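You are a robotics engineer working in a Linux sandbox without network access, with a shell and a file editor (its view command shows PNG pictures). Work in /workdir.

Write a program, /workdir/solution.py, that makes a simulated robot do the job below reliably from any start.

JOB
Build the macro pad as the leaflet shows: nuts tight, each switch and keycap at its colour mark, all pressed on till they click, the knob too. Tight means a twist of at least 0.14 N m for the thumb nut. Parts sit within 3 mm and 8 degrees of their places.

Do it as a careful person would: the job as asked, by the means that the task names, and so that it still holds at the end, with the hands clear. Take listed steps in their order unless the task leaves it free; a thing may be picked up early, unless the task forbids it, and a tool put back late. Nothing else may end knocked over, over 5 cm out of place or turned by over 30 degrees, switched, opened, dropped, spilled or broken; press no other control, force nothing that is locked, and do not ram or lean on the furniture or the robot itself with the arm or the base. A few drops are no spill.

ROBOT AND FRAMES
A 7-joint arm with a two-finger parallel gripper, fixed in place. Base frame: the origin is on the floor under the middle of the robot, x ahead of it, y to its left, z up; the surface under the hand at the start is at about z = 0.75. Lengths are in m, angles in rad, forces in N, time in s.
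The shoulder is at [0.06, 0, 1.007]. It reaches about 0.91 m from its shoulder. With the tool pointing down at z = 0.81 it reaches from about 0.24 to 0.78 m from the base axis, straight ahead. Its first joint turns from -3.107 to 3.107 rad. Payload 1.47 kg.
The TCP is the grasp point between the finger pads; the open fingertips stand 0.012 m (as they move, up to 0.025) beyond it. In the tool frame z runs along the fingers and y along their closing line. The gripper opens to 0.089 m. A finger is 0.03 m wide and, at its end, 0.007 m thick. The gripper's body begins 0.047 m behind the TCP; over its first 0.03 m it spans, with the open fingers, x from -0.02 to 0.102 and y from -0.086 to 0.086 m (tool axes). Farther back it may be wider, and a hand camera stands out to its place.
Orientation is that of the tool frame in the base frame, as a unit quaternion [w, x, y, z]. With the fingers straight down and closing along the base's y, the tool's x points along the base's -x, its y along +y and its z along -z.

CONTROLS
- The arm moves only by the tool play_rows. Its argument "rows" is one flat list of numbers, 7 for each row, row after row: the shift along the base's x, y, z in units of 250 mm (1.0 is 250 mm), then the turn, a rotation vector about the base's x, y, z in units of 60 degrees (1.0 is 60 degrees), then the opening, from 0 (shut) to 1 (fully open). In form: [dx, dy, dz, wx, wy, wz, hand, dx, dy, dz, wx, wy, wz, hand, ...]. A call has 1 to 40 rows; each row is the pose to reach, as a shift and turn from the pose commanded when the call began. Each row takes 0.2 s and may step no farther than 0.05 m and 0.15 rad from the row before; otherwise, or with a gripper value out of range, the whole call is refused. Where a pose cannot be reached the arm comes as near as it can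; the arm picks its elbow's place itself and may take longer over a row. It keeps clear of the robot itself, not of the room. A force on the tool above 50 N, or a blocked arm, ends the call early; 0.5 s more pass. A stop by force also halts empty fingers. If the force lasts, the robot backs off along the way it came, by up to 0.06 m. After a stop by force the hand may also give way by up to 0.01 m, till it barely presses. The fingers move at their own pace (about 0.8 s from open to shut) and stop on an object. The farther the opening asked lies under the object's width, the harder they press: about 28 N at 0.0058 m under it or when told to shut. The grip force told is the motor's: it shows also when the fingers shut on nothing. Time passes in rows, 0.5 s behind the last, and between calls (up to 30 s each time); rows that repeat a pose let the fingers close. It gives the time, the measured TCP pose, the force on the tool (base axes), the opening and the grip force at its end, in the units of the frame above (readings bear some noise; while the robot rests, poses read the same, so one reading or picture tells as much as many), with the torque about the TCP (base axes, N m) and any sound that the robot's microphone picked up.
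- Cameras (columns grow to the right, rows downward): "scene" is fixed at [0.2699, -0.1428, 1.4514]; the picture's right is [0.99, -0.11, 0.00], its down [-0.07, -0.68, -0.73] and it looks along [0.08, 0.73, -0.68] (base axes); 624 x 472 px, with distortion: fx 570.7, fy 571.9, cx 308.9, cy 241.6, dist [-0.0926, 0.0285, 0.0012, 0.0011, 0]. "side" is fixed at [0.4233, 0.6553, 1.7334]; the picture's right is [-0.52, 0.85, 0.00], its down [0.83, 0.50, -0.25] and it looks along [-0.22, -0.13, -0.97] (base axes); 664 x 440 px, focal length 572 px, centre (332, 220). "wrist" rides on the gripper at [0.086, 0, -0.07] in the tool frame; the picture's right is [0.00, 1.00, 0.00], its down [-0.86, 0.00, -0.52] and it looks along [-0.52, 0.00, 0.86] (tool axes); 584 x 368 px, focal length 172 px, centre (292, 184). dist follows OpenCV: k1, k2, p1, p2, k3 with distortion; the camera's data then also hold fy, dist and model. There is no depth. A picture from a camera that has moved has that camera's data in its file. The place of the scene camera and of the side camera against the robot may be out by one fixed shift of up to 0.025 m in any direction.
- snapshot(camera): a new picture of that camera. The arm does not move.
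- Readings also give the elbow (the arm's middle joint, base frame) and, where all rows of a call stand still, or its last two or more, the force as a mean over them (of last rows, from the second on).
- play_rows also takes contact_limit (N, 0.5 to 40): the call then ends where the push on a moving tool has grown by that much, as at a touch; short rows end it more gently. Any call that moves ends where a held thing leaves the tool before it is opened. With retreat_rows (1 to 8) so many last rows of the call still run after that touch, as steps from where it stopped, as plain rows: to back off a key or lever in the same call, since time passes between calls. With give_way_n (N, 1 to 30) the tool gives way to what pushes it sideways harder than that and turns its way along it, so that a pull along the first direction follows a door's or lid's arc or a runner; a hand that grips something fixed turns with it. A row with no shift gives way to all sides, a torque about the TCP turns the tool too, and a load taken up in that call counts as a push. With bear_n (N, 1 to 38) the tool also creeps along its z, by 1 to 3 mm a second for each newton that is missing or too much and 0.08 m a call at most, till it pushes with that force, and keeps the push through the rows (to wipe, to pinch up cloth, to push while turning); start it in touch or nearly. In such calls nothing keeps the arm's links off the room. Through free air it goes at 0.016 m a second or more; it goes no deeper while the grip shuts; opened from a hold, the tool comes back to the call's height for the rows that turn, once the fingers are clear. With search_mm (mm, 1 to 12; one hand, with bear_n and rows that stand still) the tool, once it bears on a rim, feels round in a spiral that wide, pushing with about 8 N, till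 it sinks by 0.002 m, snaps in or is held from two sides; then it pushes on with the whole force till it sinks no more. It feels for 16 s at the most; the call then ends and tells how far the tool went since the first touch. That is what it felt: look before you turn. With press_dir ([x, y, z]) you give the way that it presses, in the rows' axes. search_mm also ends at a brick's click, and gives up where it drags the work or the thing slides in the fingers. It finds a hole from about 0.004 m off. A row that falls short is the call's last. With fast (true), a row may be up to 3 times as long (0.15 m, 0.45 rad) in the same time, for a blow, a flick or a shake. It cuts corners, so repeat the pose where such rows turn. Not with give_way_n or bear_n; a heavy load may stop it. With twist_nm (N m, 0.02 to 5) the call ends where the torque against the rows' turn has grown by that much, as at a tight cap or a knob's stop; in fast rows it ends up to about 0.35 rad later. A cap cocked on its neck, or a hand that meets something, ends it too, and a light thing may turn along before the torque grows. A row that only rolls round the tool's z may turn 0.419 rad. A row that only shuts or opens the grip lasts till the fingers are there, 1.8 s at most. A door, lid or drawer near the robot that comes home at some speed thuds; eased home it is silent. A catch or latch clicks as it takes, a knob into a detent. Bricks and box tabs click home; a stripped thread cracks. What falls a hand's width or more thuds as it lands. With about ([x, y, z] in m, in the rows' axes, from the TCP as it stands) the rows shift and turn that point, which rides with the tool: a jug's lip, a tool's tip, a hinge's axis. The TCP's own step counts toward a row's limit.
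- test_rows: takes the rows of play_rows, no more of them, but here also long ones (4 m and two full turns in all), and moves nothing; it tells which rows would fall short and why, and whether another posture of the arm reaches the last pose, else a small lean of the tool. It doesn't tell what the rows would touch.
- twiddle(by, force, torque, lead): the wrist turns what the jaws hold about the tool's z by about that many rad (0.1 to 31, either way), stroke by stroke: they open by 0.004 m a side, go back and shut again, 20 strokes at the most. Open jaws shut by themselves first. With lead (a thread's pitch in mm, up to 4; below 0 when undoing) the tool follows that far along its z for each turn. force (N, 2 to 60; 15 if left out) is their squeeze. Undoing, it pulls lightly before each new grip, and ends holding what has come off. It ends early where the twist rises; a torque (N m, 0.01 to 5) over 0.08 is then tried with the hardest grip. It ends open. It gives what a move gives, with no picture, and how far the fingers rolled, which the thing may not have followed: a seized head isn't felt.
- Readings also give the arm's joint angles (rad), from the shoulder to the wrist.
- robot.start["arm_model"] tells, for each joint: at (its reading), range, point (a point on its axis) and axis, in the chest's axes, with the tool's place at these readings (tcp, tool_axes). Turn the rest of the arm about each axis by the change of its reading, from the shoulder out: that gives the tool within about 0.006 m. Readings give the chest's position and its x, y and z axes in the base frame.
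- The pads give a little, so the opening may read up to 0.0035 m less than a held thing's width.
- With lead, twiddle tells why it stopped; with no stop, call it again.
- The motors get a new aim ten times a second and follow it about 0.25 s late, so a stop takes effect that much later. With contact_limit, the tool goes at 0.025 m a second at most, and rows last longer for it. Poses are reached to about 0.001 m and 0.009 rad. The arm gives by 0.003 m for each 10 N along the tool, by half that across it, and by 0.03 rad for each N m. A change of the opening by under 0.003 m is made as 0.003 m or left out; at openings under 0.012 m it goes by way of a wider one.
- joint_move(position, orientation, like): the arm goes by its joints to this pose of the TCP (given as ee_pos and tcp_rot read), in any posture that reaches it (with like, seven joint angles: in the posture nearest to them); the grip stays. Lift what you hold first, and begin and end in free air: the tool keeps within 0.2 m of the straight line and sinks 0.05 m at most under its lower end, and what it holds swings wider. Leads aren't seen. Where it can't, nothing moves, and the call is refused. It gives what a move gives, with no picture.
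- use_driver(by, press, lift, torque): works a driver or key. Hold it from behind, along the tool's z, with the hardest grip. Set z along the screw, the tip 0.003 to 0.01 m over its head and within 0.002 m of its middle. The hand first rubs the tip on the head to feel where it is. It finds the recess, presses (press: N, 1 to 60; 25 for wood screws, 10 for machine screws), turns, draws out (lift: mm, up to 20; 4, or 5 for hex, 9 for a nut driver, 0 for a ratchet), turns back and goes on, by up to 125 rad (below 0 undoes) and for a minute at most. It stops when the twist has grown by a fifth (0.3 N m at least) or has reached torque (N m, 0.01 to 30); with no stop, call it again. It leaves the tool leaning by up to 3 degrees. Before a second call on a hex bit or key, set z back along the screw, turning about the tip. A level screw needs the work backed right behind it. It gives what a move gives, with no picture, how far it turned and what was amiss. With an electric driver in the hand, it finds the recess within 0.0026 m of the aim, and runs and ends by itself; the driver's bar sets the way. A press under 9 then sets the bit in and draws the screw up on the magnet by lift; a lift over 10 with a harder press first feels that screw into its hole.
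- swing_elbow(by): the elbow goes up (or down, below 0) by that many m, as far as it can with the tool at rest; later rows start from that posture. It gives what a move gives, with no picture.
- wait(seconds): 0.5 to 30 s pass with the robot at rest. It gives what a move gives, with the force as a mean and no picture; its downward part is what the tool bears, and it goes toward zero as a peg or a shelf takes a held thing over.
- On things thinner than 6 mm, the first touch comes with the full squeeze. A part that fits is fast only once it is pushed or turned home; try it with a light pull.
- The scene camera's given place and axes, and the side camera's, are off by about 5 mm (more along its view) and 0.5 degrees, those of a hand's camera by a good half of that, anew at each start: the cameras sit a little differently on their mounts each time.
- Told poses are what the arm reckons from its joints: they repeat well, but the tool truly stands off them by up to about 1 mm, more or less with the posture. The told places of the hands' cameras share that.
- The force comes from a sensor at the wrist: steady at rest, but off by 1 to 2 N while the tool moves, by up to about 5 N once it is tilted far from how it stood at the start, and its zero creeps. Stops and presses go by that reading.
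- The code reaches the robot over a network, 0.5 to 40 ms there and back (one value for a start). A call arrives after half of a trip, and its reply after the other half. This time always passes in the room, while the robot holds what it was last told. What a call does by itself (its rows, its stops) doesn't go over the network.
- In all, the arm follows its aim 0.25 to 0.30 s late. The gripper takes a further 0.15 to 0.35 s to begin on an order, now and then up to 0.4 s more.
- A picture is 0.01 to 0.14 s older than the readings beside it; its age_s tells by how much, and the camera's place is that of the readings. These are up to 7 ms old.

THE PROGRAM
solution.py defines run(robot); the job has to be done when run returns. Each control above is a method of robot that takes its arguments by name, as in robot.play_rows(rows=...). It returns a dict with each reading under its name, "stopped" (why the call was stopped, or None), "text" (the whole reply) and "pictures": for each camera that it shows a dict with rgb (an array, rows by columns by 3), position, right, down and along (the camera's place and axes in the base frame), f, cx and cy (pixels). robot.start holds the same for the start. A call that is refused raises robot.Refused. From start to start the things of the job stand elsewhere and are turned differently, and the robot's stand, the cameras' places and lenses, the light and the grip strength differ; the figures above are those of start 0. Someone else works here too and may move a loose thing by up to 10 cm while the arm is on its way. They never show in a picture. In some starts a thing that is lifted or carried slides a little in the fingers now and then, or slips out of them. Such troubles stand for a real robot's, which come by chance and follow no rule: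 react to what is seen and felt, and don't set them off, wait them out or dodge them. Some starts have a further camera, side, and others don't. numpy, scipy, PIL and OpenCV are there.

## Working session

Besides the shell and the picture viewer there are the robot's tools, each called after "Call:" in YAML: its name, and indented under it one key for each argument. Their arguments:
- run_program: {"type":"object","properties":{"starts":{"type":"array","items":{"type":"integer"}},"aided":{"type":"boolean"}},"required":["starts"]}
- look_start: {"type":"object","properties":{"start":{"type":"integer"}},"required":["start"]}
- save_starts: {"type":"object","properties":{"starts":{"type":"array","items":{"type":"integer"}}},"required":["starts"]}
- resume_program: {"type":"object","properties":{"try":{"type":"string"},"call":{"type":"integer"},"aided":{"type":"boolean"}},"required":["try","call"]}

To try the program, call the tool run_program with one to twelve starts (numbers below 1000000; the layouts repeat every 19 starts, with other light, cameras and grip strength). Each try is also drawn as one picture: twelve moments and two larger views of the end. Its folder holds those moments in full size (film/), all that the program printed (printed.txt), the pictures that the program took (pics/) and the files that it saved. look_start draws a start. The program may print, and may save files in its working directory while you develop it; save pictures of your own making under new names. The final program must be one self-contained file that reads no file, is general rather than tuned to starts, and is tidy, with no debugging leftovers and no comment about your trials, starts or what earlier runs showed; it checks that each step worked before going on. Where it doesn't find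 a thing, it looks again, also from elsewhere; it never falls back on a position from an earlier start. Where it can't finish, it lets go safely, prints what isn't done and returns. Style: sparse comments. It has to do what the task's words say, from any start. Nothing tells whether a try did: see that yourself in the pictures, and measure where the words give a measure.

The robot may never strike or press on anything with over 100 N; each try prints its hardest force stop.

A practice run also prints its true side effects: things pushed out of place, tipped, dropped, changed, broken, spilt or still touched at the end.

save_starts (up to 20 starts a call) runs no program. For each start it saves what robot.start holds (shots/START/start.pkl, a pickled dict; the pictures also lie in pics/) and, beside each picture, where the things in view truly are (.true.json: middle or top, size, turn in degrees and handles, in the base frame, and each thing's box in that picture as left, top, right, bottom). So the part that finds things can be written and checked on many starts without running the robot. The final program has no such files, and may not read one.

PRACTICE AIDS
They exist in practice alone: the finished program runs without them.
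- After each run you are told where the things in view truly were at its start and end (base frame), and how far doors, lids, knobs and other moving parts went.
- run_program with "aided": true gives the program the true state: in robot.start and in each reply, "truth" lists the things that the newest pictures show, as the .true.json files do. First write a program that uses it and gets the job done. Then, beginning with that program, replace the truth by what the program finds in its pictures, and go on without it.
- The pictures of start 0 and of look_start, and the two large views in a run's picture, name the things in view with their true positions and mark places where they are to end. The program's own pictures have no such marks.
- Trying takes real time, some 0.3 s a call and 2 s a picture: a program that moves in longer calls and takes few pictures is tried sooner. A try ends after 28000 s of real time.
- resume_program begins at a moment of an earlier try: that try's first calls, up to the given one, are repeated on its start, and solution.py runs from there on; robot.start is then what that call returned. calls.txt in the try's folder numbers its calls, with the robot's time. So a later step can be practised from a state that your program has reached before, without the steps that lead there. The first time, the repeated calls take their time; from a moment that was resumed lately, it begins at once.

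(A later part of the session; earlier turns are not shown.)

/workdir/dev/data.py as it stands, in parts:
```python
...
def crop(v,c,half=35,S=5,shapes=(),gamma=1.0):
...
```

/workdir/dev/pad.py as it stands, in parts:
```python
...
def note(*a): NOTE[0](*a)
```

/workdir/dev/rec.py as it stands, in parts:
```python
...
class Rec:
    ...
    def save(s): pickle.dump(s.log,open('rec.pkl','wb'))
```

Call:
run_program:
  starts: [524,525,526,527,528,529]

```text
start 524: the program ran to its end; ended at 1137 s after 763 calls; force stops 0; side effects: none; picture: runs/086_start524/film.png
truly, at the start (base frame, m): circuit board middle [0.163, 0.61, 0.775], turned -47.0 degrees; spacer frame middle [0.119, 0.543, 0.766], turned -45.0 degrees; switch plate middle [0.18, 0.605, 0.765], turned -45.0 degrees; thumb nut middle [0.543, 0.362, 0.761], turned -45.0 degrees; thumb nut middle [0.579, 0.288, 0.761], turned 75.0 degrees; red key switch middle [0.379, 0.355, 0.764], turned -107.0 degrees; orange key switch middle [0.3, 0.477, 0.764], turned -45.0 degrees; yellow key switch middle [0.477, 0.301, 0.764], turned -45.0 degrees; green key switch middle [0.336, 0.457, 0.764], turned 101.0 degrees; blue key switch middle [0.431, 0.318, 0.764], turned 109.0 degrees; purple key switch middle [0.409, 0.424, 0.764], turned -153.0 degrees; red keycap middle [0.286, 0.393, 0.761], turned -45.0 degrees; orange keycap middle [0.385, 0.258, 0.761], turned 172.0 degrees; yellow keycap middle [0.254, 0.337, 0.759], turned -177.0 degrees; green keycap middle [0.402, 0.214, 0.761], turned -13.0 degrees; blue keycap middle [0.208, 0.395, 0.761], turned 62.0 degrees
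truly, at the end (base frame, m): circuit board middle [0.425, 0.479, 0.779], turned -46.0 degrees; spacer frame middle [0.424, 0.48, 0.774], turned -46.0 degrees; switch plate middle [0.424, 0.479, 0.776], turned -45.0 degrees; thumb nut middle [0.5, 0.413, 0.783], turned 21.0 degrees; thumb nut middle [0.359, 0.557, 0.783], turned 166.0 degrees; red key switch middle [0.374, 0.53, 0.78], turned 45.0 degrees; orange key switch middle [0.389, 0.514, 0.78], turned -46.0 degrees; yellow key switch middle [0.405, 0.498, 0.78], turned -45.0 degrees; green key switch middle [0.421, 0.482, 0.78], turned 135.0 degrees; blue key switch middle [0.437, 0.466, 0.78], turned 134.0 degrees; purple key switch middle [0.453, 0.45, 0.78], turned -46.0 degrees; red keycap middle [0.374, 0.53, 0.79], turned -45.0 degrees; orange keycap middle [0.389, 0.514, 0.79], turned -136.0 degrees; yellow keycap middle [0.405, 0.498, 0.79], turned -135.0 degrees; green keycap middle [0.421, 0.482, 0.79], turned 135.0 degrees; blue keycap middle [0.437, 0.466, 0.79], turned 45.0 degrees
The macro pad is built.

start 525: the program ran to its end; ended at 1121 s after 723 calls; force stops 0; side effects: none; picture: runs/086_start525/film.png
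truly, at the start (base frame, m): circuit board middle [0.269, 0.615, 0.773], turned -45.0 degrees; spacer frame middle [0.15, 0.52, 0.766], turned 142.0 degrees; switch plate middle [0.215, 0.569, 0.765], turned -45.0 degrees; thumb nut middle [0.583, 0.299, 0.761], turned 148.0 degrees; thumb nut middle [0.677, 0.298, 0.76], turned 150.0 degrees; red key switch middle [0.428, 0.32, 0.764], turned -132.0 degrees; orange key switch middle [0.336, 0.442, 0.764], turned -45.0 degrees; yellow key switch middle [0.513, 0.265, 0.764], turned -45.0 degrees; green key switch middle [0.373, 0.456, 0.764], turned 52.0 degrees; blue key switch middle [0.501, 0.298, 0.764], turned 65.0 degrees; purple key switch middle [0.372, 0.375, 0.764], turned 125.0 degrees; red keycap middle [0.322, 0.357, 0.761], turned -45.0 degrees; orange keycap middle [0.438, 0.241, 0.761], turned 100.0 degrees; yellow keycap middle [0.302, 0.302, 0.761], turned 3.0 degrees; green keycap middle [0.481, 0.218, 0.761], turned -139.0 degrees; blue keycap middle [0.243, 0.396, 0.761], turned 168.0 degrees
truly, at the end (base frame, m): circuit board middle [0.459, 0.445, 0.779], turned -45.0 degrees; spacer frame middle [0.459, 0.445, 0.774], turned -45.0 degrees; switch plate middle [0.459, 0.445, 0.776], turned -45.0 degrees; thumb nut middle [0.535, 0.379, 0.783], turned -145.0 degrees; thumb nut middle [0.393, 0.523, 0.783], turned -141.0 degrees; red key switch middle [0.409, 0.497, 0.78], turned 44.0 degrees; orange key switch middle [0.424, 0.481, 0.78], turned 44.0 degrees; yellow key switch middle [0.44, 0.465, 0.78], turned -46.0 degrees; green key switch middle [0.456, 0.449, 0.78], turned 135.0 degrees; blue key switch middle [0.472, 0.433, 0.78], turned -135.0 degrees; purple key switch middle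 [0.488, 0.417, 0.78], turned 135.0 degrees; red keycap middle [0.409, 0.497, 0.79], turned -45.0 degrees; orange keycap middle [0.424, 0.481, 0.79], turned 134.0 degrees; yellow keycap middle [0.44, 0.465, 0.79], turned 135.0 degrees; green keycap middle [0.456, 0.449, 0.79], turned -45.0 degrees; blue keycap middle [0.472, 0.433, 0.79], turned -45.0 degrees
The macro pad is built.

start 526: the program ran to its end; ended at 1108 s after 708 calls; force stops 0; side effects: none; picture: runs/086_start526/film.png
truly, at the start (base frame, m): circuit board middle [0.238, 0.797, 0.765], turned 106.0 degrees; spacer frame middle [0.119, 0.614, 0.766], turned -45.0 degrees; switch plate middle [0.18, 0.675, 0.765], turned -45.0 degrees; thumb nut middle [0.529, 0.414, 0.761], turned -113.0 degrees; thumb nut middle [0.619, 0.36, 0.761], turned 6.0 degrees; red key switch middle [0.399, 0.461, 0.764], turned 141.0 degrees; orange key switch middle [0.292, 0.567, 0.764], turned -171.0 degrees; yellow key switch middle [0.503, 0.362, 0.764], turned -119.0 degrees; green key switch middle [0.317, 0.54, 0.764], turned 66.0 degrees; blue key switch middle [0.461, 0.42, 0.764], turned 112.0 degrees; purple key switch middle [0.349, 0.471, 0.764], turned 126.0 degrees; red keycap middle [0.26, 0.451, 0.761], turned -78.0 degrees; orange keycap middle [0.423, 0.374, 0.761], turned -66.0 degrees; yellow keycap middle [0.305, 0.412, 0.761], turned -150.0 degrees; green keycap middle [0.462, 0.321, 0.761], turned -61.0 degrees; blue keycap middle [0.259, 0.533, 0.761], turned -16.0 degrees
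truly, at the end (base frame, m): circuit board middle [0.422, 0.55, 0.779], turned -45.0 degrees; spacer frame middle [0.423, 0.55, 0.774], turned -45.0 degrees; switch plate middle [0.423, 0.55, 0.776], turned -45.0 degrees; thumb nut middle [0.5, 0.484, 0.783], turned -98.0 degrees; thumb nut middle [0.357, 0.627, 0.783], turned 173.0 degrees; red key switch middle [0.372, 0.601, 0.78], turned 134.0 degrees; orange key switch middle [0.388, 0.585, 0.78], turned -45.0 degrees; yellow key switch middle [0.404, 0.569, 0.78], turned 45.0 degrees; green key switch middle [0.42, 0.553, 0.78], turned 45.0 degrees; blue key switch middle [0.436, 0.537, 0.78], turned 134.0 degrees; purple key switch middle [0.452, 0.521, 0.78], turned 135.0 degrees; red keycap middle [0.372, 0.601, 0.79], turned -45.0 degrees; orange keycap middle [0.388, 0.585, 0.79], turned -45.0 degrees; yellow keycap middle [0.404, 0.569, 0.79], turned -135.0 degrees; green keycap middle [0.42, 0.553, 0.79], turned -45.0 degrees; blue keycap middle [0.436, 0.537, 0.79], turned 135.0 degrees
The macro pad is built.

start 527: the program ran to its end; ended at 1204 s after 775 calls; force stops 0; side effects: none; picture: runs/086_start527/film.png
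truly, at the start (base frame, m): circuit board middle [0.2, 0.644, 0.772], turned 159.0 degrees; spacer frame middle [0.119, 0.472, 0.766], turned -45.0 degrees; switch plate middle [0.18, 0.534, 0.765], turned -45.0 degrees; thumb nut middle [0.527, 0.307, 0.761], turned -136.0 degrees; thumb nut middle [0.601, 0.235, 0.761], turned 173.0 degrees; red key switch middle [0.422, 0.287, 0.764], turned -131.0 degrees; orange key switch middle [0.312, 0.445, 0.764], turned -180.0 degrees; yellow key switch middle [0.475, 0.219, 0.764], turned -43.0 degrees; green key switch middle [0.349, 0.39, 0.764], turned 168.0 degrees; blue key switch middle [0.442, 0.265, 0.764], turned -45.0 degrees; purple key switch middle [0.398, 0.34, 0.764], turned 24.0 degrees; red keycap middle [0.303, 0.341, 0.761], turned -179.0 degrees; orange keycap middle [0.368, 0.202, 0.761], turned -144.0 degrees; yellow keycap middle [0.322, 0.287, 0.761], turned -45.0 degrees; green keycap middle [0.414, 0.178, 0.761], turned -14.0 degrees; blue keycap middle [0.226, 0.376, 0.761], turned 17.0 degrees
truly, at the end (base frame, m): circuit board middle [0.424, 0.408, 0.779], turned -45.0 degrees; spacer frame middle [0.424, 0.409, 0.774], turned -45.0 degrees; switch plate middle [0.424, 0.409, 0.776], turned -45.0 degrees; thumb nut middle [0.359, 0.487, 0.783], turned -99.0 degrees; thumb nut middle [0.5, 0.343, 0.783], turned -126.0 degrees; red key switch middle [0.373, 0.46, 0.78], turned -45.0 degrees; orange key switch middle [0.389, 0.444, 0.78], turned -45.0 degrees; yellow key switch middle [0.405, 0.428, 0.78], turned 135.0 degrees; green key switch middle [0.421, 0.412, 0.78], turned -45.0 degrees; blue key switch middle [0.436, 0.396, 0.78], turned 135.0 degrees; purple key switch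 middle [0.452, 0.38, 0.78], turned 135.0 degrees; red keycap middle [0.373, 0.46, 0.79], turned -135.0 degrees; orange keycap middle [0.389, 0.444, 0.79], turned -136.0 degrees; yellow keycap middle [0.405, 0.428, 0.79], turned 134.0 degrees; green keycap middle [0.421, 0.412, 0.79], turned 135.0 degrees; blue keycap middle [0.436, 0.396, 0.79], turned 135.0 degrees
The macro pad is built.

start 528: the program ran to its end; ended at 1213 s after 756 calls; force stops 0; side effects: none; picture: runs/086_start528/film.png
truly, at the start (base frame, m): circuit board middle [0.194, 0.522, 0.775], turned 137.0 degrees; spacer frame middle [0.119, 0.472, 0.766], turned -45.0 degrees; switch plate middle [0.18, 0.534, 0.765], turned -45.0 degrees; thumb nut middle [0.543, 0.292, 0.761], turned -45.0 degrees; thumb nut middle [0.629, 0.259, 0.761], turned 45.0 degrees; red key switch middle [0.376, 0.289, 0.764], turned 104.0 degrees; orange key switch middle [0.302, 0.43, 0.764], turned 140.0 degrees; yellow key switch middle [0.505, 0.201, 0.764], turned -80.0 degrees; green key switch middle [0.318, 0.355, 0.764], turned 170.0 degrees; blue key switch middle [0.426, 0.23, 0.764], turned 41.0 degrees; purple key switch middle [0.407, 0.352, 0.764], turned 176.0 degrees; red keycap middle [0.286, 0.322, 0.761], turned -45.0 degrees; orange keycap middle [0.388, 0.162, 0.761], turned 92.0 degrees; yellow keycap middle [0.275, 0.268, 0.761], turned -20.0 degrees; green keycap middle [0.411, 0.122, 0.761], turned 130.0 degrees; blue keycap middle [0.234, 0.308, 0.761], turned 72.0 degrees
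truly, at the end (base frame, m): circuit board middle [0.424, 0.41, 0.779], turned -46.0 degrees; spacer frame middle [0.424, 0.409, 0.774], turned -46.0 degrees; switch plate middle [0.424, 0.409, 0.776], turned -46.0 degrees; thumb nut middle [0.5, 0.343, 0.783], turned -37.0 degrees; thumb nut middle [0.359, 0.488, 0.783], turned -91.0 degrees; red key switch middle [0.373, 0.461, 0.78], turned -136.0 degrees; orange key switch middle [0.389, 0.445, 0.78], turned 134.0 degrees; yellow key switch middle [0.405, 0.429, 0.78], turned 44.0 degrees; green key switch middle [0.42, 0.412, 0.78], turned -46.0 degrees; blue key switch middle [0.436, 0.396, 0.78], turned 44.0 degrees; purple key switch middle [0.452, 0.38, 0.78], turned 134.0 degrees; red keycap middle [0.373, 0.461, 0.79], turned -45.0 degrees; orange keycap middle [0.389, 0.445, 0.79], turned 135.0 degrees; yellow keycap middle [0.405, 0.429, 0.79], turned 135.0 degrees; green keycap middle [0.42, 0.412, 0.79], turned -45.0 degrees; blue keycap middle [0.436, 0.396, 0.79], turned 44.0 degrees
The macro pad is built.

start 529: the program ran to its end; ended at 1122 s after 709 calls; force stops 0; side effects: none; picture: runs/086_start529/film.png
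truly, at the start (base frame, m): circuit board middle [0.111, 0.779, 0.771], turned 104.0 degrees; spacer frame middle [0.012, 0.578, 0.766], turned -45.0 degrees; switch plate middle [0.078, 0.63, 0.765], turned 140.0 degrees; thumb nut middle [0.5, 0.411, 0.76], turned 41.0 degrees; thumb nut middle [0.479, 0.355, 0.761], turned -45.0 degrees; red key switch middle [0.3, 0.407, 0.764], turned -45.0 degrees; orange key switch middle [0.177, 0.524, 0.764], turned -19.0 degrees; yellow key switch middle [0.412, 0.377, 0.764], turned 178.0 degrees; green key switch middle [0.203, 0.456, 0.764], turned 170.0 degrees; blue key switch middle [0.336, 0.371, 0.764], turned -45.0 degrees; purple key switch middle [0.265, 0.442, 0.764], turned -45.0 degrees; red keycap middle [0.145, 0.421, 0.761], turned 52.0 degrees; orange keycap middle [0.275, 0.286, 0.761], turned 143.0 degrees; yellow keycap middle [0.162, 0.371, 0.761], turned 76.0 degrees; green keycap middle [0.319, 0.302, 0.761], turned 28.0 degrees; blue keycap middle [0.102, 0.436, 0.761], turned 47.0 degrees
truly, at the end (base frame, m): circuit board middle [0.319, 0.518, 0.779], turned -45.0 degrees; spacer frame middle [0.319, 0.517, 0.774], turned -45.0 degrees; switch plate middle [0.319, 0.517, 0.776], turned -45.0 degrees; thumb nut middle [0.254, 0.595, 0.783], turned 129.0 degrees; thumb nut middle [0.396, 0.451, 0.783], turned 52.0 degrees; red key switch middle [0.269, 0.568, 0.78], turned -45.0 degrees; orange key switch middle [0.284, 0.552, 0.78], turned -45.0 degrees; yellow key switch middle [0.3, 0.536, 0.78], turned -44.0 degrees; green key switch middle [0.316, 0.52, 0.78], turned 135.0 degrees; blue key switch middle [0.332, 0.504, 0.78], turned -46.0 degrees; purple key switch middle [0.348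, 0.488, 0.78], turned -45.0 degrees; red keycap middle [0.269, 0.568, 0.79], turned 45.0 degrees; orange keycap middle [0.284, 0.552, 0.79], turned 135.0 degrees; yellow keycap middle [0.3, 0.536, 0.79], turned 45.0 degrees; green keycap middle [0.316, 0.52, 0.79], turned 45.0 degrees; blue keycap middle [0.332, 0.504, 0.79], turned 45.0 degrees
The macro pad is built.
```

Call:
run_program:
  starts: [530,531,532,533,534,535]

```text
start 530: the program ran to its end; ended at 1131 s after 751 calls; force stops 0; side effects: none; picture: runs/087_start530/film.png
truly, at the start (base frame, m): circuit board middle [0.201, 0.606, 0.769], turned -143.0 degrees; spacer frame middle [0.083, 0.437, 0.766], turned -45.0 degrees; switch plate middle [0.144, 0.498, 0.765], turned -45.0 degrees; thumb nut middle [0.486, 0.241, 0.761], turned 71.0 degrees; thumb nut middle [0.571, 0.241, 0.761], turned -134.0 degrees; red key switch middle [0.387, 0.284, 0.764], turned 53.0 degrees; orange key switch middle [0.269, 0.415, 0.764], turned -169.0 degrees; yellow key switch middle [0.426, 0.207, 0.764], turned -169.0 degrees; green key switch middle [0.333, 0.33, 0.764], turned -19.0 degrees; blue key switch middle [0.373, 0.248, 0.764], turned -56.0 degrees; purple key switch middle [0.321, 0.266, 0.764], turned -20.0 degrees; red keycap middle [0.207, 0.279, 0.761], turned 123.0 degrees; orange keycap middle [0.338, 0.166, 0.761], turned -156.0 degrees; yellow keycap middle [0.243, 0.212, 0.76], turned -156.0 degrees; green keycap middle [0.4, 0.099, 0.761], turned 122.0 degrees; blue keycap middle [0.229, 0.33, 0.761], turned -161.0 degrees
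truly, at the end (base frame, m): circuit board middle [0.389, 0.374, 0.779], turned -45.0 degrees; spacer frame middle [0.389, 0.374, 0.774], turned -45.0 degrees; switch plate middle [0.389, 0.374, 0.776], turned -45.0 degrees; thumb nut middle [0.466, 0.308, 0.783], turned 136.0 degrees; thumb nut middle [0.323, 0.452, 0.783], turned 57.0 degrees; red key switch middle [0.339, 0.425, 0.78], turned 135.0 degrees; orange key switch middle [0.355, 0.409, 0.78], turned -45.0 degrees; yellow key switch middle [0.37, 0.393, 0.78], turned -136.0 degrees; green key switch middle [0.386, 0.377, 0.78], turned 45.0 degrees; blue key switch middle [0.402, 0.361, 0.78], turned -45.0 degrees; purple key switch middle [0.418, 0.345, 0.78], turned 135.0 degrees; red keycap middle [0.339, 0.425, 0.79], turned 135.0 degrees; orange keycap middle [0.355, 0.409, 0.79], turned -135.0 degrees; yellow keycap middle [0.37, 0.393, 0.79], turned -135.0 degrees; green keycap middle [0.386, 0.377, 0.79], turned -46.0 degrees; blue keycap middle [0.402, 0.361, 0.79], turned -135.0 degrees
The macro pad is built.

start 531: the program ran to its end; ended at 1402 s after 905 calls; force stops 0; side effects: none; picture: runs/087_start531/film.png
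truly, at the start (base frame, m): circuit board middle [0.212, 0.81, 0.773], turned 149.0 degrees; spacer frame middle [0.154, 0.649, 0.766], turned -45.0 degrees; switch plate middle [0.22, 0.703, 0.765], turned -47.0 degrees; thumb nut middle [0.578, 0.468, 0.761], turned -45.0 degrees; thumb nut middle [0.64, 0.479, 0.761], turned 50.0 degrees; red key switch middle [0.459, 0.463, 0.764], turned -52.0 degrees; orange key switch middle [0.322, 0.564, 0.764], turned 20.0 degrees; yellow key switch middle [0.512, 0.407, 0.764], turned -45.0 degrees; green key switch middle [0.385, 0.564, 0.764], turned 135.0 degrees; blue key switch middle [0.47, 0.395, 0.764], turned -83.0 degrees; purple key switch middle [0.406, 0.513, 0.764], turned -45.0 degrees; red keycap middle [0.322, 0.489, 0.761], turned -125.0 degrees; orange keycap middle [0.428, 0.393, 0.761], turned -45.0 degrees; yellow keycap middle [0.332, 0.439, 0.761], turned 173.0 degrees; green keycap middle [0.463, 0.357, 0.761], turned -45.0 degrees; blue keycap middle [0.27, 0.499, 0.761], turned 75.0 degrees
truly, at the end (base frame, m): circuit board middle [0.46, 0.586, 0.779], turned -45.0 degrees; spacer frame middle [0.46, 0.587, 0.774], turned -45.0 degrees; switch plate middle [0.46, 0.587, 0.776], turned -45.0 degrees; thumb nut middle [0.537, 0.522, 0.783], turned -11.0 degrees; thumb nut middle [0.394, 0.665, 0.783], turned 46.0 degrees; red key switch middle [0.409, 0.638, 0.78], turned -45.0 degrees; orange key switch middle [0.425, 0.622, 0.78], turned 45.0 degrees; yellow key switch middle [0.441, 0.606, 0.78], turned -45.0 degrees; green key switch middle [0.457, 0.59, 0.78], turned 135.0 degrees; blue key switch middle [0.473, 0.574, 0.78], turned -45.0 degrees; purple key switch middle [0.489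, 0.558, 0.78], turned -46.0 degrees; red keycap middle [0.409, 0.638, 0.79], turned -135.0 degrees; orange keycap middle [0.425, 0.622, 0.79], turned -45.0 degrees; yellow keycap middle [0.441, 0.606, 0.79], turned -46.0 degrees; green keycap middle [0.457, 0.59, 0.79], turned 45.0 degrees; blue keycap middle [0.473, 0.574, 0.79], turned 45.0 degrees
The macro pad is built.

start 532: the program ran to its end; ended at 1279 s after 826 calls; force stops 0; side effects: none; picture: runs/087_start532/film.png
truly, at the start (base frame, m): circuit board middle [0.084, 0.786, 0.774], turned -50.0 degrees; spacer frame middle [0.011, 0.687, 0.763], turned 132.0 degrees; switch plate middle [0.11, 0.675, 0.765], turned -45.0 degrees; thumb nut middle [0.467, 0.409, 0.761], turned 160.0 degrees; thumb nut middle [0.547, 0.437, 0.76], turned 124.0 degrees; red key switch middle [0.336, 0.442, 0.764], turned -45.0 degrees; orange key switch middle [0.2, 0.568, 0.764], turned 44.0 degrees; yellow key switch middle [0.426, 0.385, 0.764], turned 155.0 degrees; green key switch middle [0.301, 0.525, 0.764], turned 54.0 degrees; blue key switch middle [0.371, 0.407, 0.764], turned -45.0 degrees; purple key switch middle [0.336, 0.493, 0.764], turned 35.0 degrees; red keycap middle [0.231, 0.43, 0.761], turned -146.0 degrees; orange keycap middle [0.34, 0.374, 0.761], turned -176.0 degrees; yellow keycap middle [0.228, 0.358, 0.759], turned 158.0 degrees; green keycap middle [0.321, 0.267, 0.759], turned -67.0 degrees; blue keycap middle [0.243, 0.504, 0.761], turned -131.0 degrees
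truly, at the end (base frame, m): circuit board middle [0.354, 0.552, 0.779], turned -45.0 degrees; spacer frame middle [0.354, 0.552, 0.774], turned -45.0 degrees; switch plate middle [0.354, 0.552, 0.776], turned -45.0 degrees; thumb nut middle [0.431, 0.486, 0.783], turned -127.0 degrees; thumb nut middle [0.288, 0.629, 0.783], turned -128.0 degrees; red key switch middle [0.303, 0.603, 0.78], turned -46.0 degrees; orange key switch middle [0.319, 0.587, 0.78], turned 45.0 degrees; yellow key switch middle [0.335, 0.571, 0.78], turned -45.0 degrees; green key switch middle [0.351, 0.555, 0.78], turned 135.0 degrees; blue key switch middle [0.367, 0.54, 0.78], turned 45.0 degrees; purple key switch middle [0.382, 0.524, 0.78], turned 135.0 degrees; red keycap middle [0.303, 0.603, 0.79], turned -135.0 degrees; orange keycap middle [0.319, 0.587, 0.79], turned -135.0 degrees; yellow keycap middle [0.335, 0.571, 0.79], turned -45.0 degrees; green keycap middle [0.351, 0.555, 0.79], turned 135.0 degrees; blue keycap middle [0.367, 0.54, 0.79], turned -135.0 degrees
The green keycap slipped from the fingers; looking for it.
The macro pad is built.

start 533: the program ran to its end; ended at 1273 s after 810 calls; force stops 0; side effects: none; picture: runs/087_start533/film.png
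truly, at the start (base frame, m): circuit board middle [0.253, 0.667, 0.773], turned 143.0 degrees; spacer frame middle [0.225, 0.579, 0.766], turned -45.0 degrees; switch plate middle [0.21, 0.674, 0.764], turned 134.0 degrees; thumb nut middle [0.649, 0.398, 0.761], turned -45.0 degrees; thumb nut middle [0.66, 0.31, 0.761], turned -51.0 degrees; red key switch middle [0.525, 0.418, 0.764], turned -123.0 degrees; orange key switch middle [0.374, 0.561, 0.764], turned 92.0 degrees; yellow key switch middle [0.583, 0.336, 0.764], turned -45.0 degrees; green key switch middle [0.425, 0.477, 0.764], turned 47.0 degrees; blue key switch middle [0.548, 0.325, 0.764], turned 151.0 degrees; purple key switch middle [0.477, 0.442, 0.764], turned -45.0 degrees; red keycap middle [0.385, 0.455, 0.761], turned -152.0 degrees; orange keycap middle [0.474, 0.287, 0.761], turned 3.0 degrees; yellow keycap middle [0.438, 0.407, 0.761], turned 30.0 degrees; green keycap middle [0.534, 0.287, 0.761], turned -45.0 degrees; blue keycap middle [0.334, 0.434, 0.761], turned -17.0 degrees
truly, at the end (base frame, m): circuit board middle [0.53, 0.513, 0.779], turned -45.0 degrees; spacer frame middle [0.529, 0.513, 0.774], turned -45.0 degrees; switch plate middle [0.529, 0.513, 0.776], turned -45.0 degrees; thumb nut middle [0.606, 0.448, 0.783], turned 10.0 degrees; thumb nut middle [0.463, 0.59, 0.783], turned 32.0 degrees; red key switch middle [0.478, 0.564, 0.78], turned 45.0 degrees; orange key switch middle [0.494, 0.548, 0.78], turned 45.0 degrees; yellow key switch middle [0.51, 0.532, 0.78], turned -45.0 degrees; green key switch middle [0.526, 0.516, 0.78], turned 44.0 degrees; blue key switch middle [0.542, 0.5, 0.78], turned -135.0 degrees; purple key switch middle [0.558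, 0.484, 0.78], turned -45.0 degrees; red keycap middle [0.478, 0.564, 0.79], turned -134.0 degrees; orange keycap middle [0.494, 0.548, 0.79], turned 45.0 degrees; yellow keycap middle [0.51, 0.532, 0.79], turned 45.0 degrees; green keycap middle [0.526, 0.516, 0.79], turned 135.0 degrees; blue keycap middle [0.542, 0.5, 0.79], turned 135.0 degrees
The switch plate slipped from the fingers; looking for it.
The macro pad is built.

start 534: the program ran to its end; ended at 1302 s after 852 calls; force stops 0; side effects: none; picture: runs/087_start534/film.png
truly, at the start (base frame, m): circuit board middle [0.185, 0.764, 0.77], turned 7.0 degrees; spacer frame middle [0.13, 0.563, 0.763], turned -45.0 degrees; switch plate middle [0.145, 0.64, 0.765], turned -45.0 degrees; thumb nut middle [0.527, 0.449, 0.76], turned 148.0 degrees; thumb nut middle [0.484, 0.325, 0.761], turned -116.0 degrees; red key switch middle [0.371, 0.407, 0.764], turned -45.0 degrees; orange key switch middle [0.265, 0.466, 0.764], turned 137.0 degrees; yellow key switch middle [0.442, 0.336, 0.764], turned -45.0 degrees; green key switch middle [0.3, 0.477, 0.764], turned -45.0 degrees; blue key switch middle [0.406, 0.371, 0.764], turned -45.0 degrees; purple key switch middle [0.322, 0.421, 0.764], turned 83.0 degrees; red keycap middle [0.247, 0.384, 0.761], turned -64.0 degrees; orange keycap middle [0.299, 0.299, 0.761], turned 161.0 degrees; yellow keycap middle [0.286, 0.393, 0.761], turned -45.0 degrees; green keycap middle [0.377, 0.311, 0.761], turned 172.0 degrees; blue keycap middle [0.151, 0.437, 0.759], turned 174.0 degrees
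truly, at the end (base frame, m): circuit board middle [0.388, 0.514, 0.779], turned -44.0 degrees; spacer frame middle [0.388, 0.514, 0.774], turned -44.0 degrees; switch plate middle [0.387, 0.515, 0.776], turned -44.0 degrees; thumb nut middle [0.32, 0.59, 0.783], turned -128.0 degrees; thumb nut middle [0.465, 0.449, 0.783], turned 92.0 degrees; red key switch middle [0.335, 0.565, 0.78], turned -134.0 degrees; orange key switch middle [0.351, 0.549, 0.78], turned 136.0 degrees; yellow key switch middle [0.368, 0.533, 0.78], turned 136.0 degrees; green key switch middle [0.384, 0.518, 0.78], turned 136.0 degrees; blue key switch middle [0.4, 0.502, 0.78], turned -44.0 degrees; purple key switch middle [0.416, 0.486, 0.78], turned -134.0 degrees; red keycap middle [0.335, 0.565, 0.79], turned 45.0 degrees; orange keycap middle [0.351, 0.549, 0.79], turned 135.0 degrees; yellow keycap middle [0.368, 0.533, 0.79], turned -44.0 degrees; green keycap middle [0.384, 0.518, 0.79], turned -134.0 degrees; blue keycap middle [0.4, 0.502, 0.79], turned -44.0 degrees
The circuit board slipped from the fingers; looking for it.
The thumb nut slipped from the fingers; looking for it.
The thumb nut slipped from the fingers; looking for it.
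The red switch slipped from the fingers; looking for it.
The purple switch slipped from the fingers; looking for it.
The blue keycap slipped from the fingers; looking for it.
The macro pad is built.

start 535: the program ran to its end; ended at 1127 s after 730 calls; force stops 0; side effects: none; picture: runs/087_start535/film.png
truly, at the start (base frame, m): circuit board middle [0.027, 0.651, 0.775], turned -66.0 degrees; spacer frame middle [0.013, 0.508, 0.766], turned -45.0 degrees; switch plate middle [0.074, 0.569, 0.765], turned -45.0 degrees; thumb nut middle [0.455, 0.282, 0.761], turned -144.0 degrees; thumb nut middle [0.501, 0.272, 0.761], turned -132.0 degrees; red key switch middle [0.294, 0.354, 0.764], turned -12.0 degrees; orange key switch middle [0.21, 0.448, 0.764], turned 80.0 degrees; yellow key switch middle [0.392, 0.304, 0.764], turned 142.0 degrees; green key switch middle [0.23, 0.407, 0.764], turned -45.0 degrees; blue key switch middle [0.318, 0.325, 0.764], turned 80.0 degrees; purple key switch middle [0.229, 0.351, 0.764], turned -29.0 degrees; red keycap middle [0.18, 0.357, 0.761], turned -45.0 degrees; orange keycap middle [0.286, 0.251, 0.761], turned -45.0 degrees; yellow keycap middle [0.161, 0.292, 0.76], turned -136.0 degrees; green keycap middle [0.299, 0.168, 0.761], turned -44.0 degrees; blue keycap middle [0.097, 0.348, 0.759], turned -94.0 degrees
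truly, at the end (base frame, m): circuit board middle [0.318, 0.445, 0.779], turned -45.0 degrees; spacer frame middle [0.318, 0.445, 0.774], turned -45.0 degrees; switch plate middle [0.318, 0.446, 0.776], turned -45.0 degrees; thumb nut middle [0.395, 0.379, 0.783], turned -67.0 degrees; thumb nut middle [0.252, 0.523, 0.783], turned -35.0 degrees; red key switch middle [0.267, 0.497, 0.78], turned 135.0 degrees; orange key switch middle [0.283, 0.481, 0.78], turned 45.0 degrees; yellow key switch middle [0.299, 0.465, 0.78], turned -45.0 degrees; green key switch middle [0.315, 0.449, 0.78], turned 45.0 degrees; blue key switch middle [0.33, 0.433, 0.78], turned 135.0 degrees; purple key switch middle [0.346, 0.417, 0.78], turned -45.0 degrees; red keycap middle [0.267, 0.497, 0.79], turned -46.0 degrees; orange keycap middle [0.283, 0.481, 0.79], turned -45.0 degrees; yellow keycap middle [0.299, 0.465, 0.79], turned 45.0 degrees; green keycap middle [0.315, 0.449, 0.79], turned -45.0 degrees; blue keycap middle [0.33, 0.433, 0.79], turned 135.0 degrees
The macro pad is built.
```

```bash
cd /workdir && python3 - <<'P'
from PIL import Image, ImageDraw
import glob
runs=sorted(glob.glob('runs/086_*')+glob.glob('runs/087_*'))
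W,H=400,280
M=Image.new('RGB',(W*4,H*3))
for i,r in enumerate(runs):
    im=Image.open(r+'/film.png').convert('RGB')
    c=im.crop((810,600,1110,810)).resize((W,H),Image.LANCZOS)
    ImageDraw.Draw(c).text((4,H-14),r[-8:],fill=(255,255,255))
    M.paste(c,((i%4)*W,(i//4)*H))
M.save('dev/ends_final.png')
P
md5sum solution.py runs/086_*/solution.py runs/087_*/solution.py | cut -c1-32 | sort | uniq -c; grep -c "open(\|note(\|harness" solution.py
```

```text
     13 9583ebe2427be270293f5064c0cd48e8
0
```

View /workdir/dev/ends_final.png

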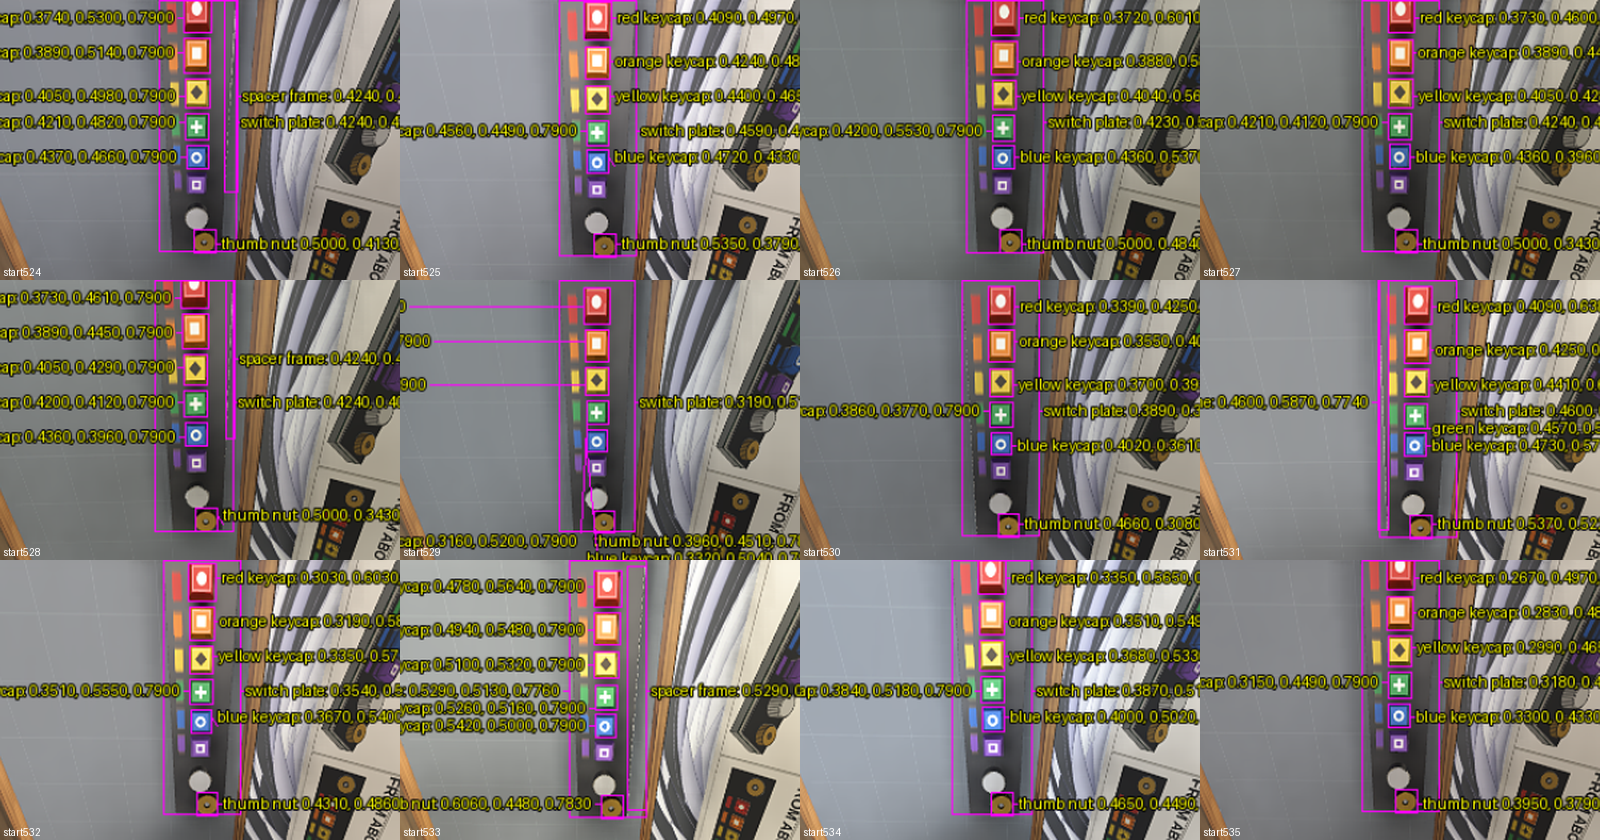

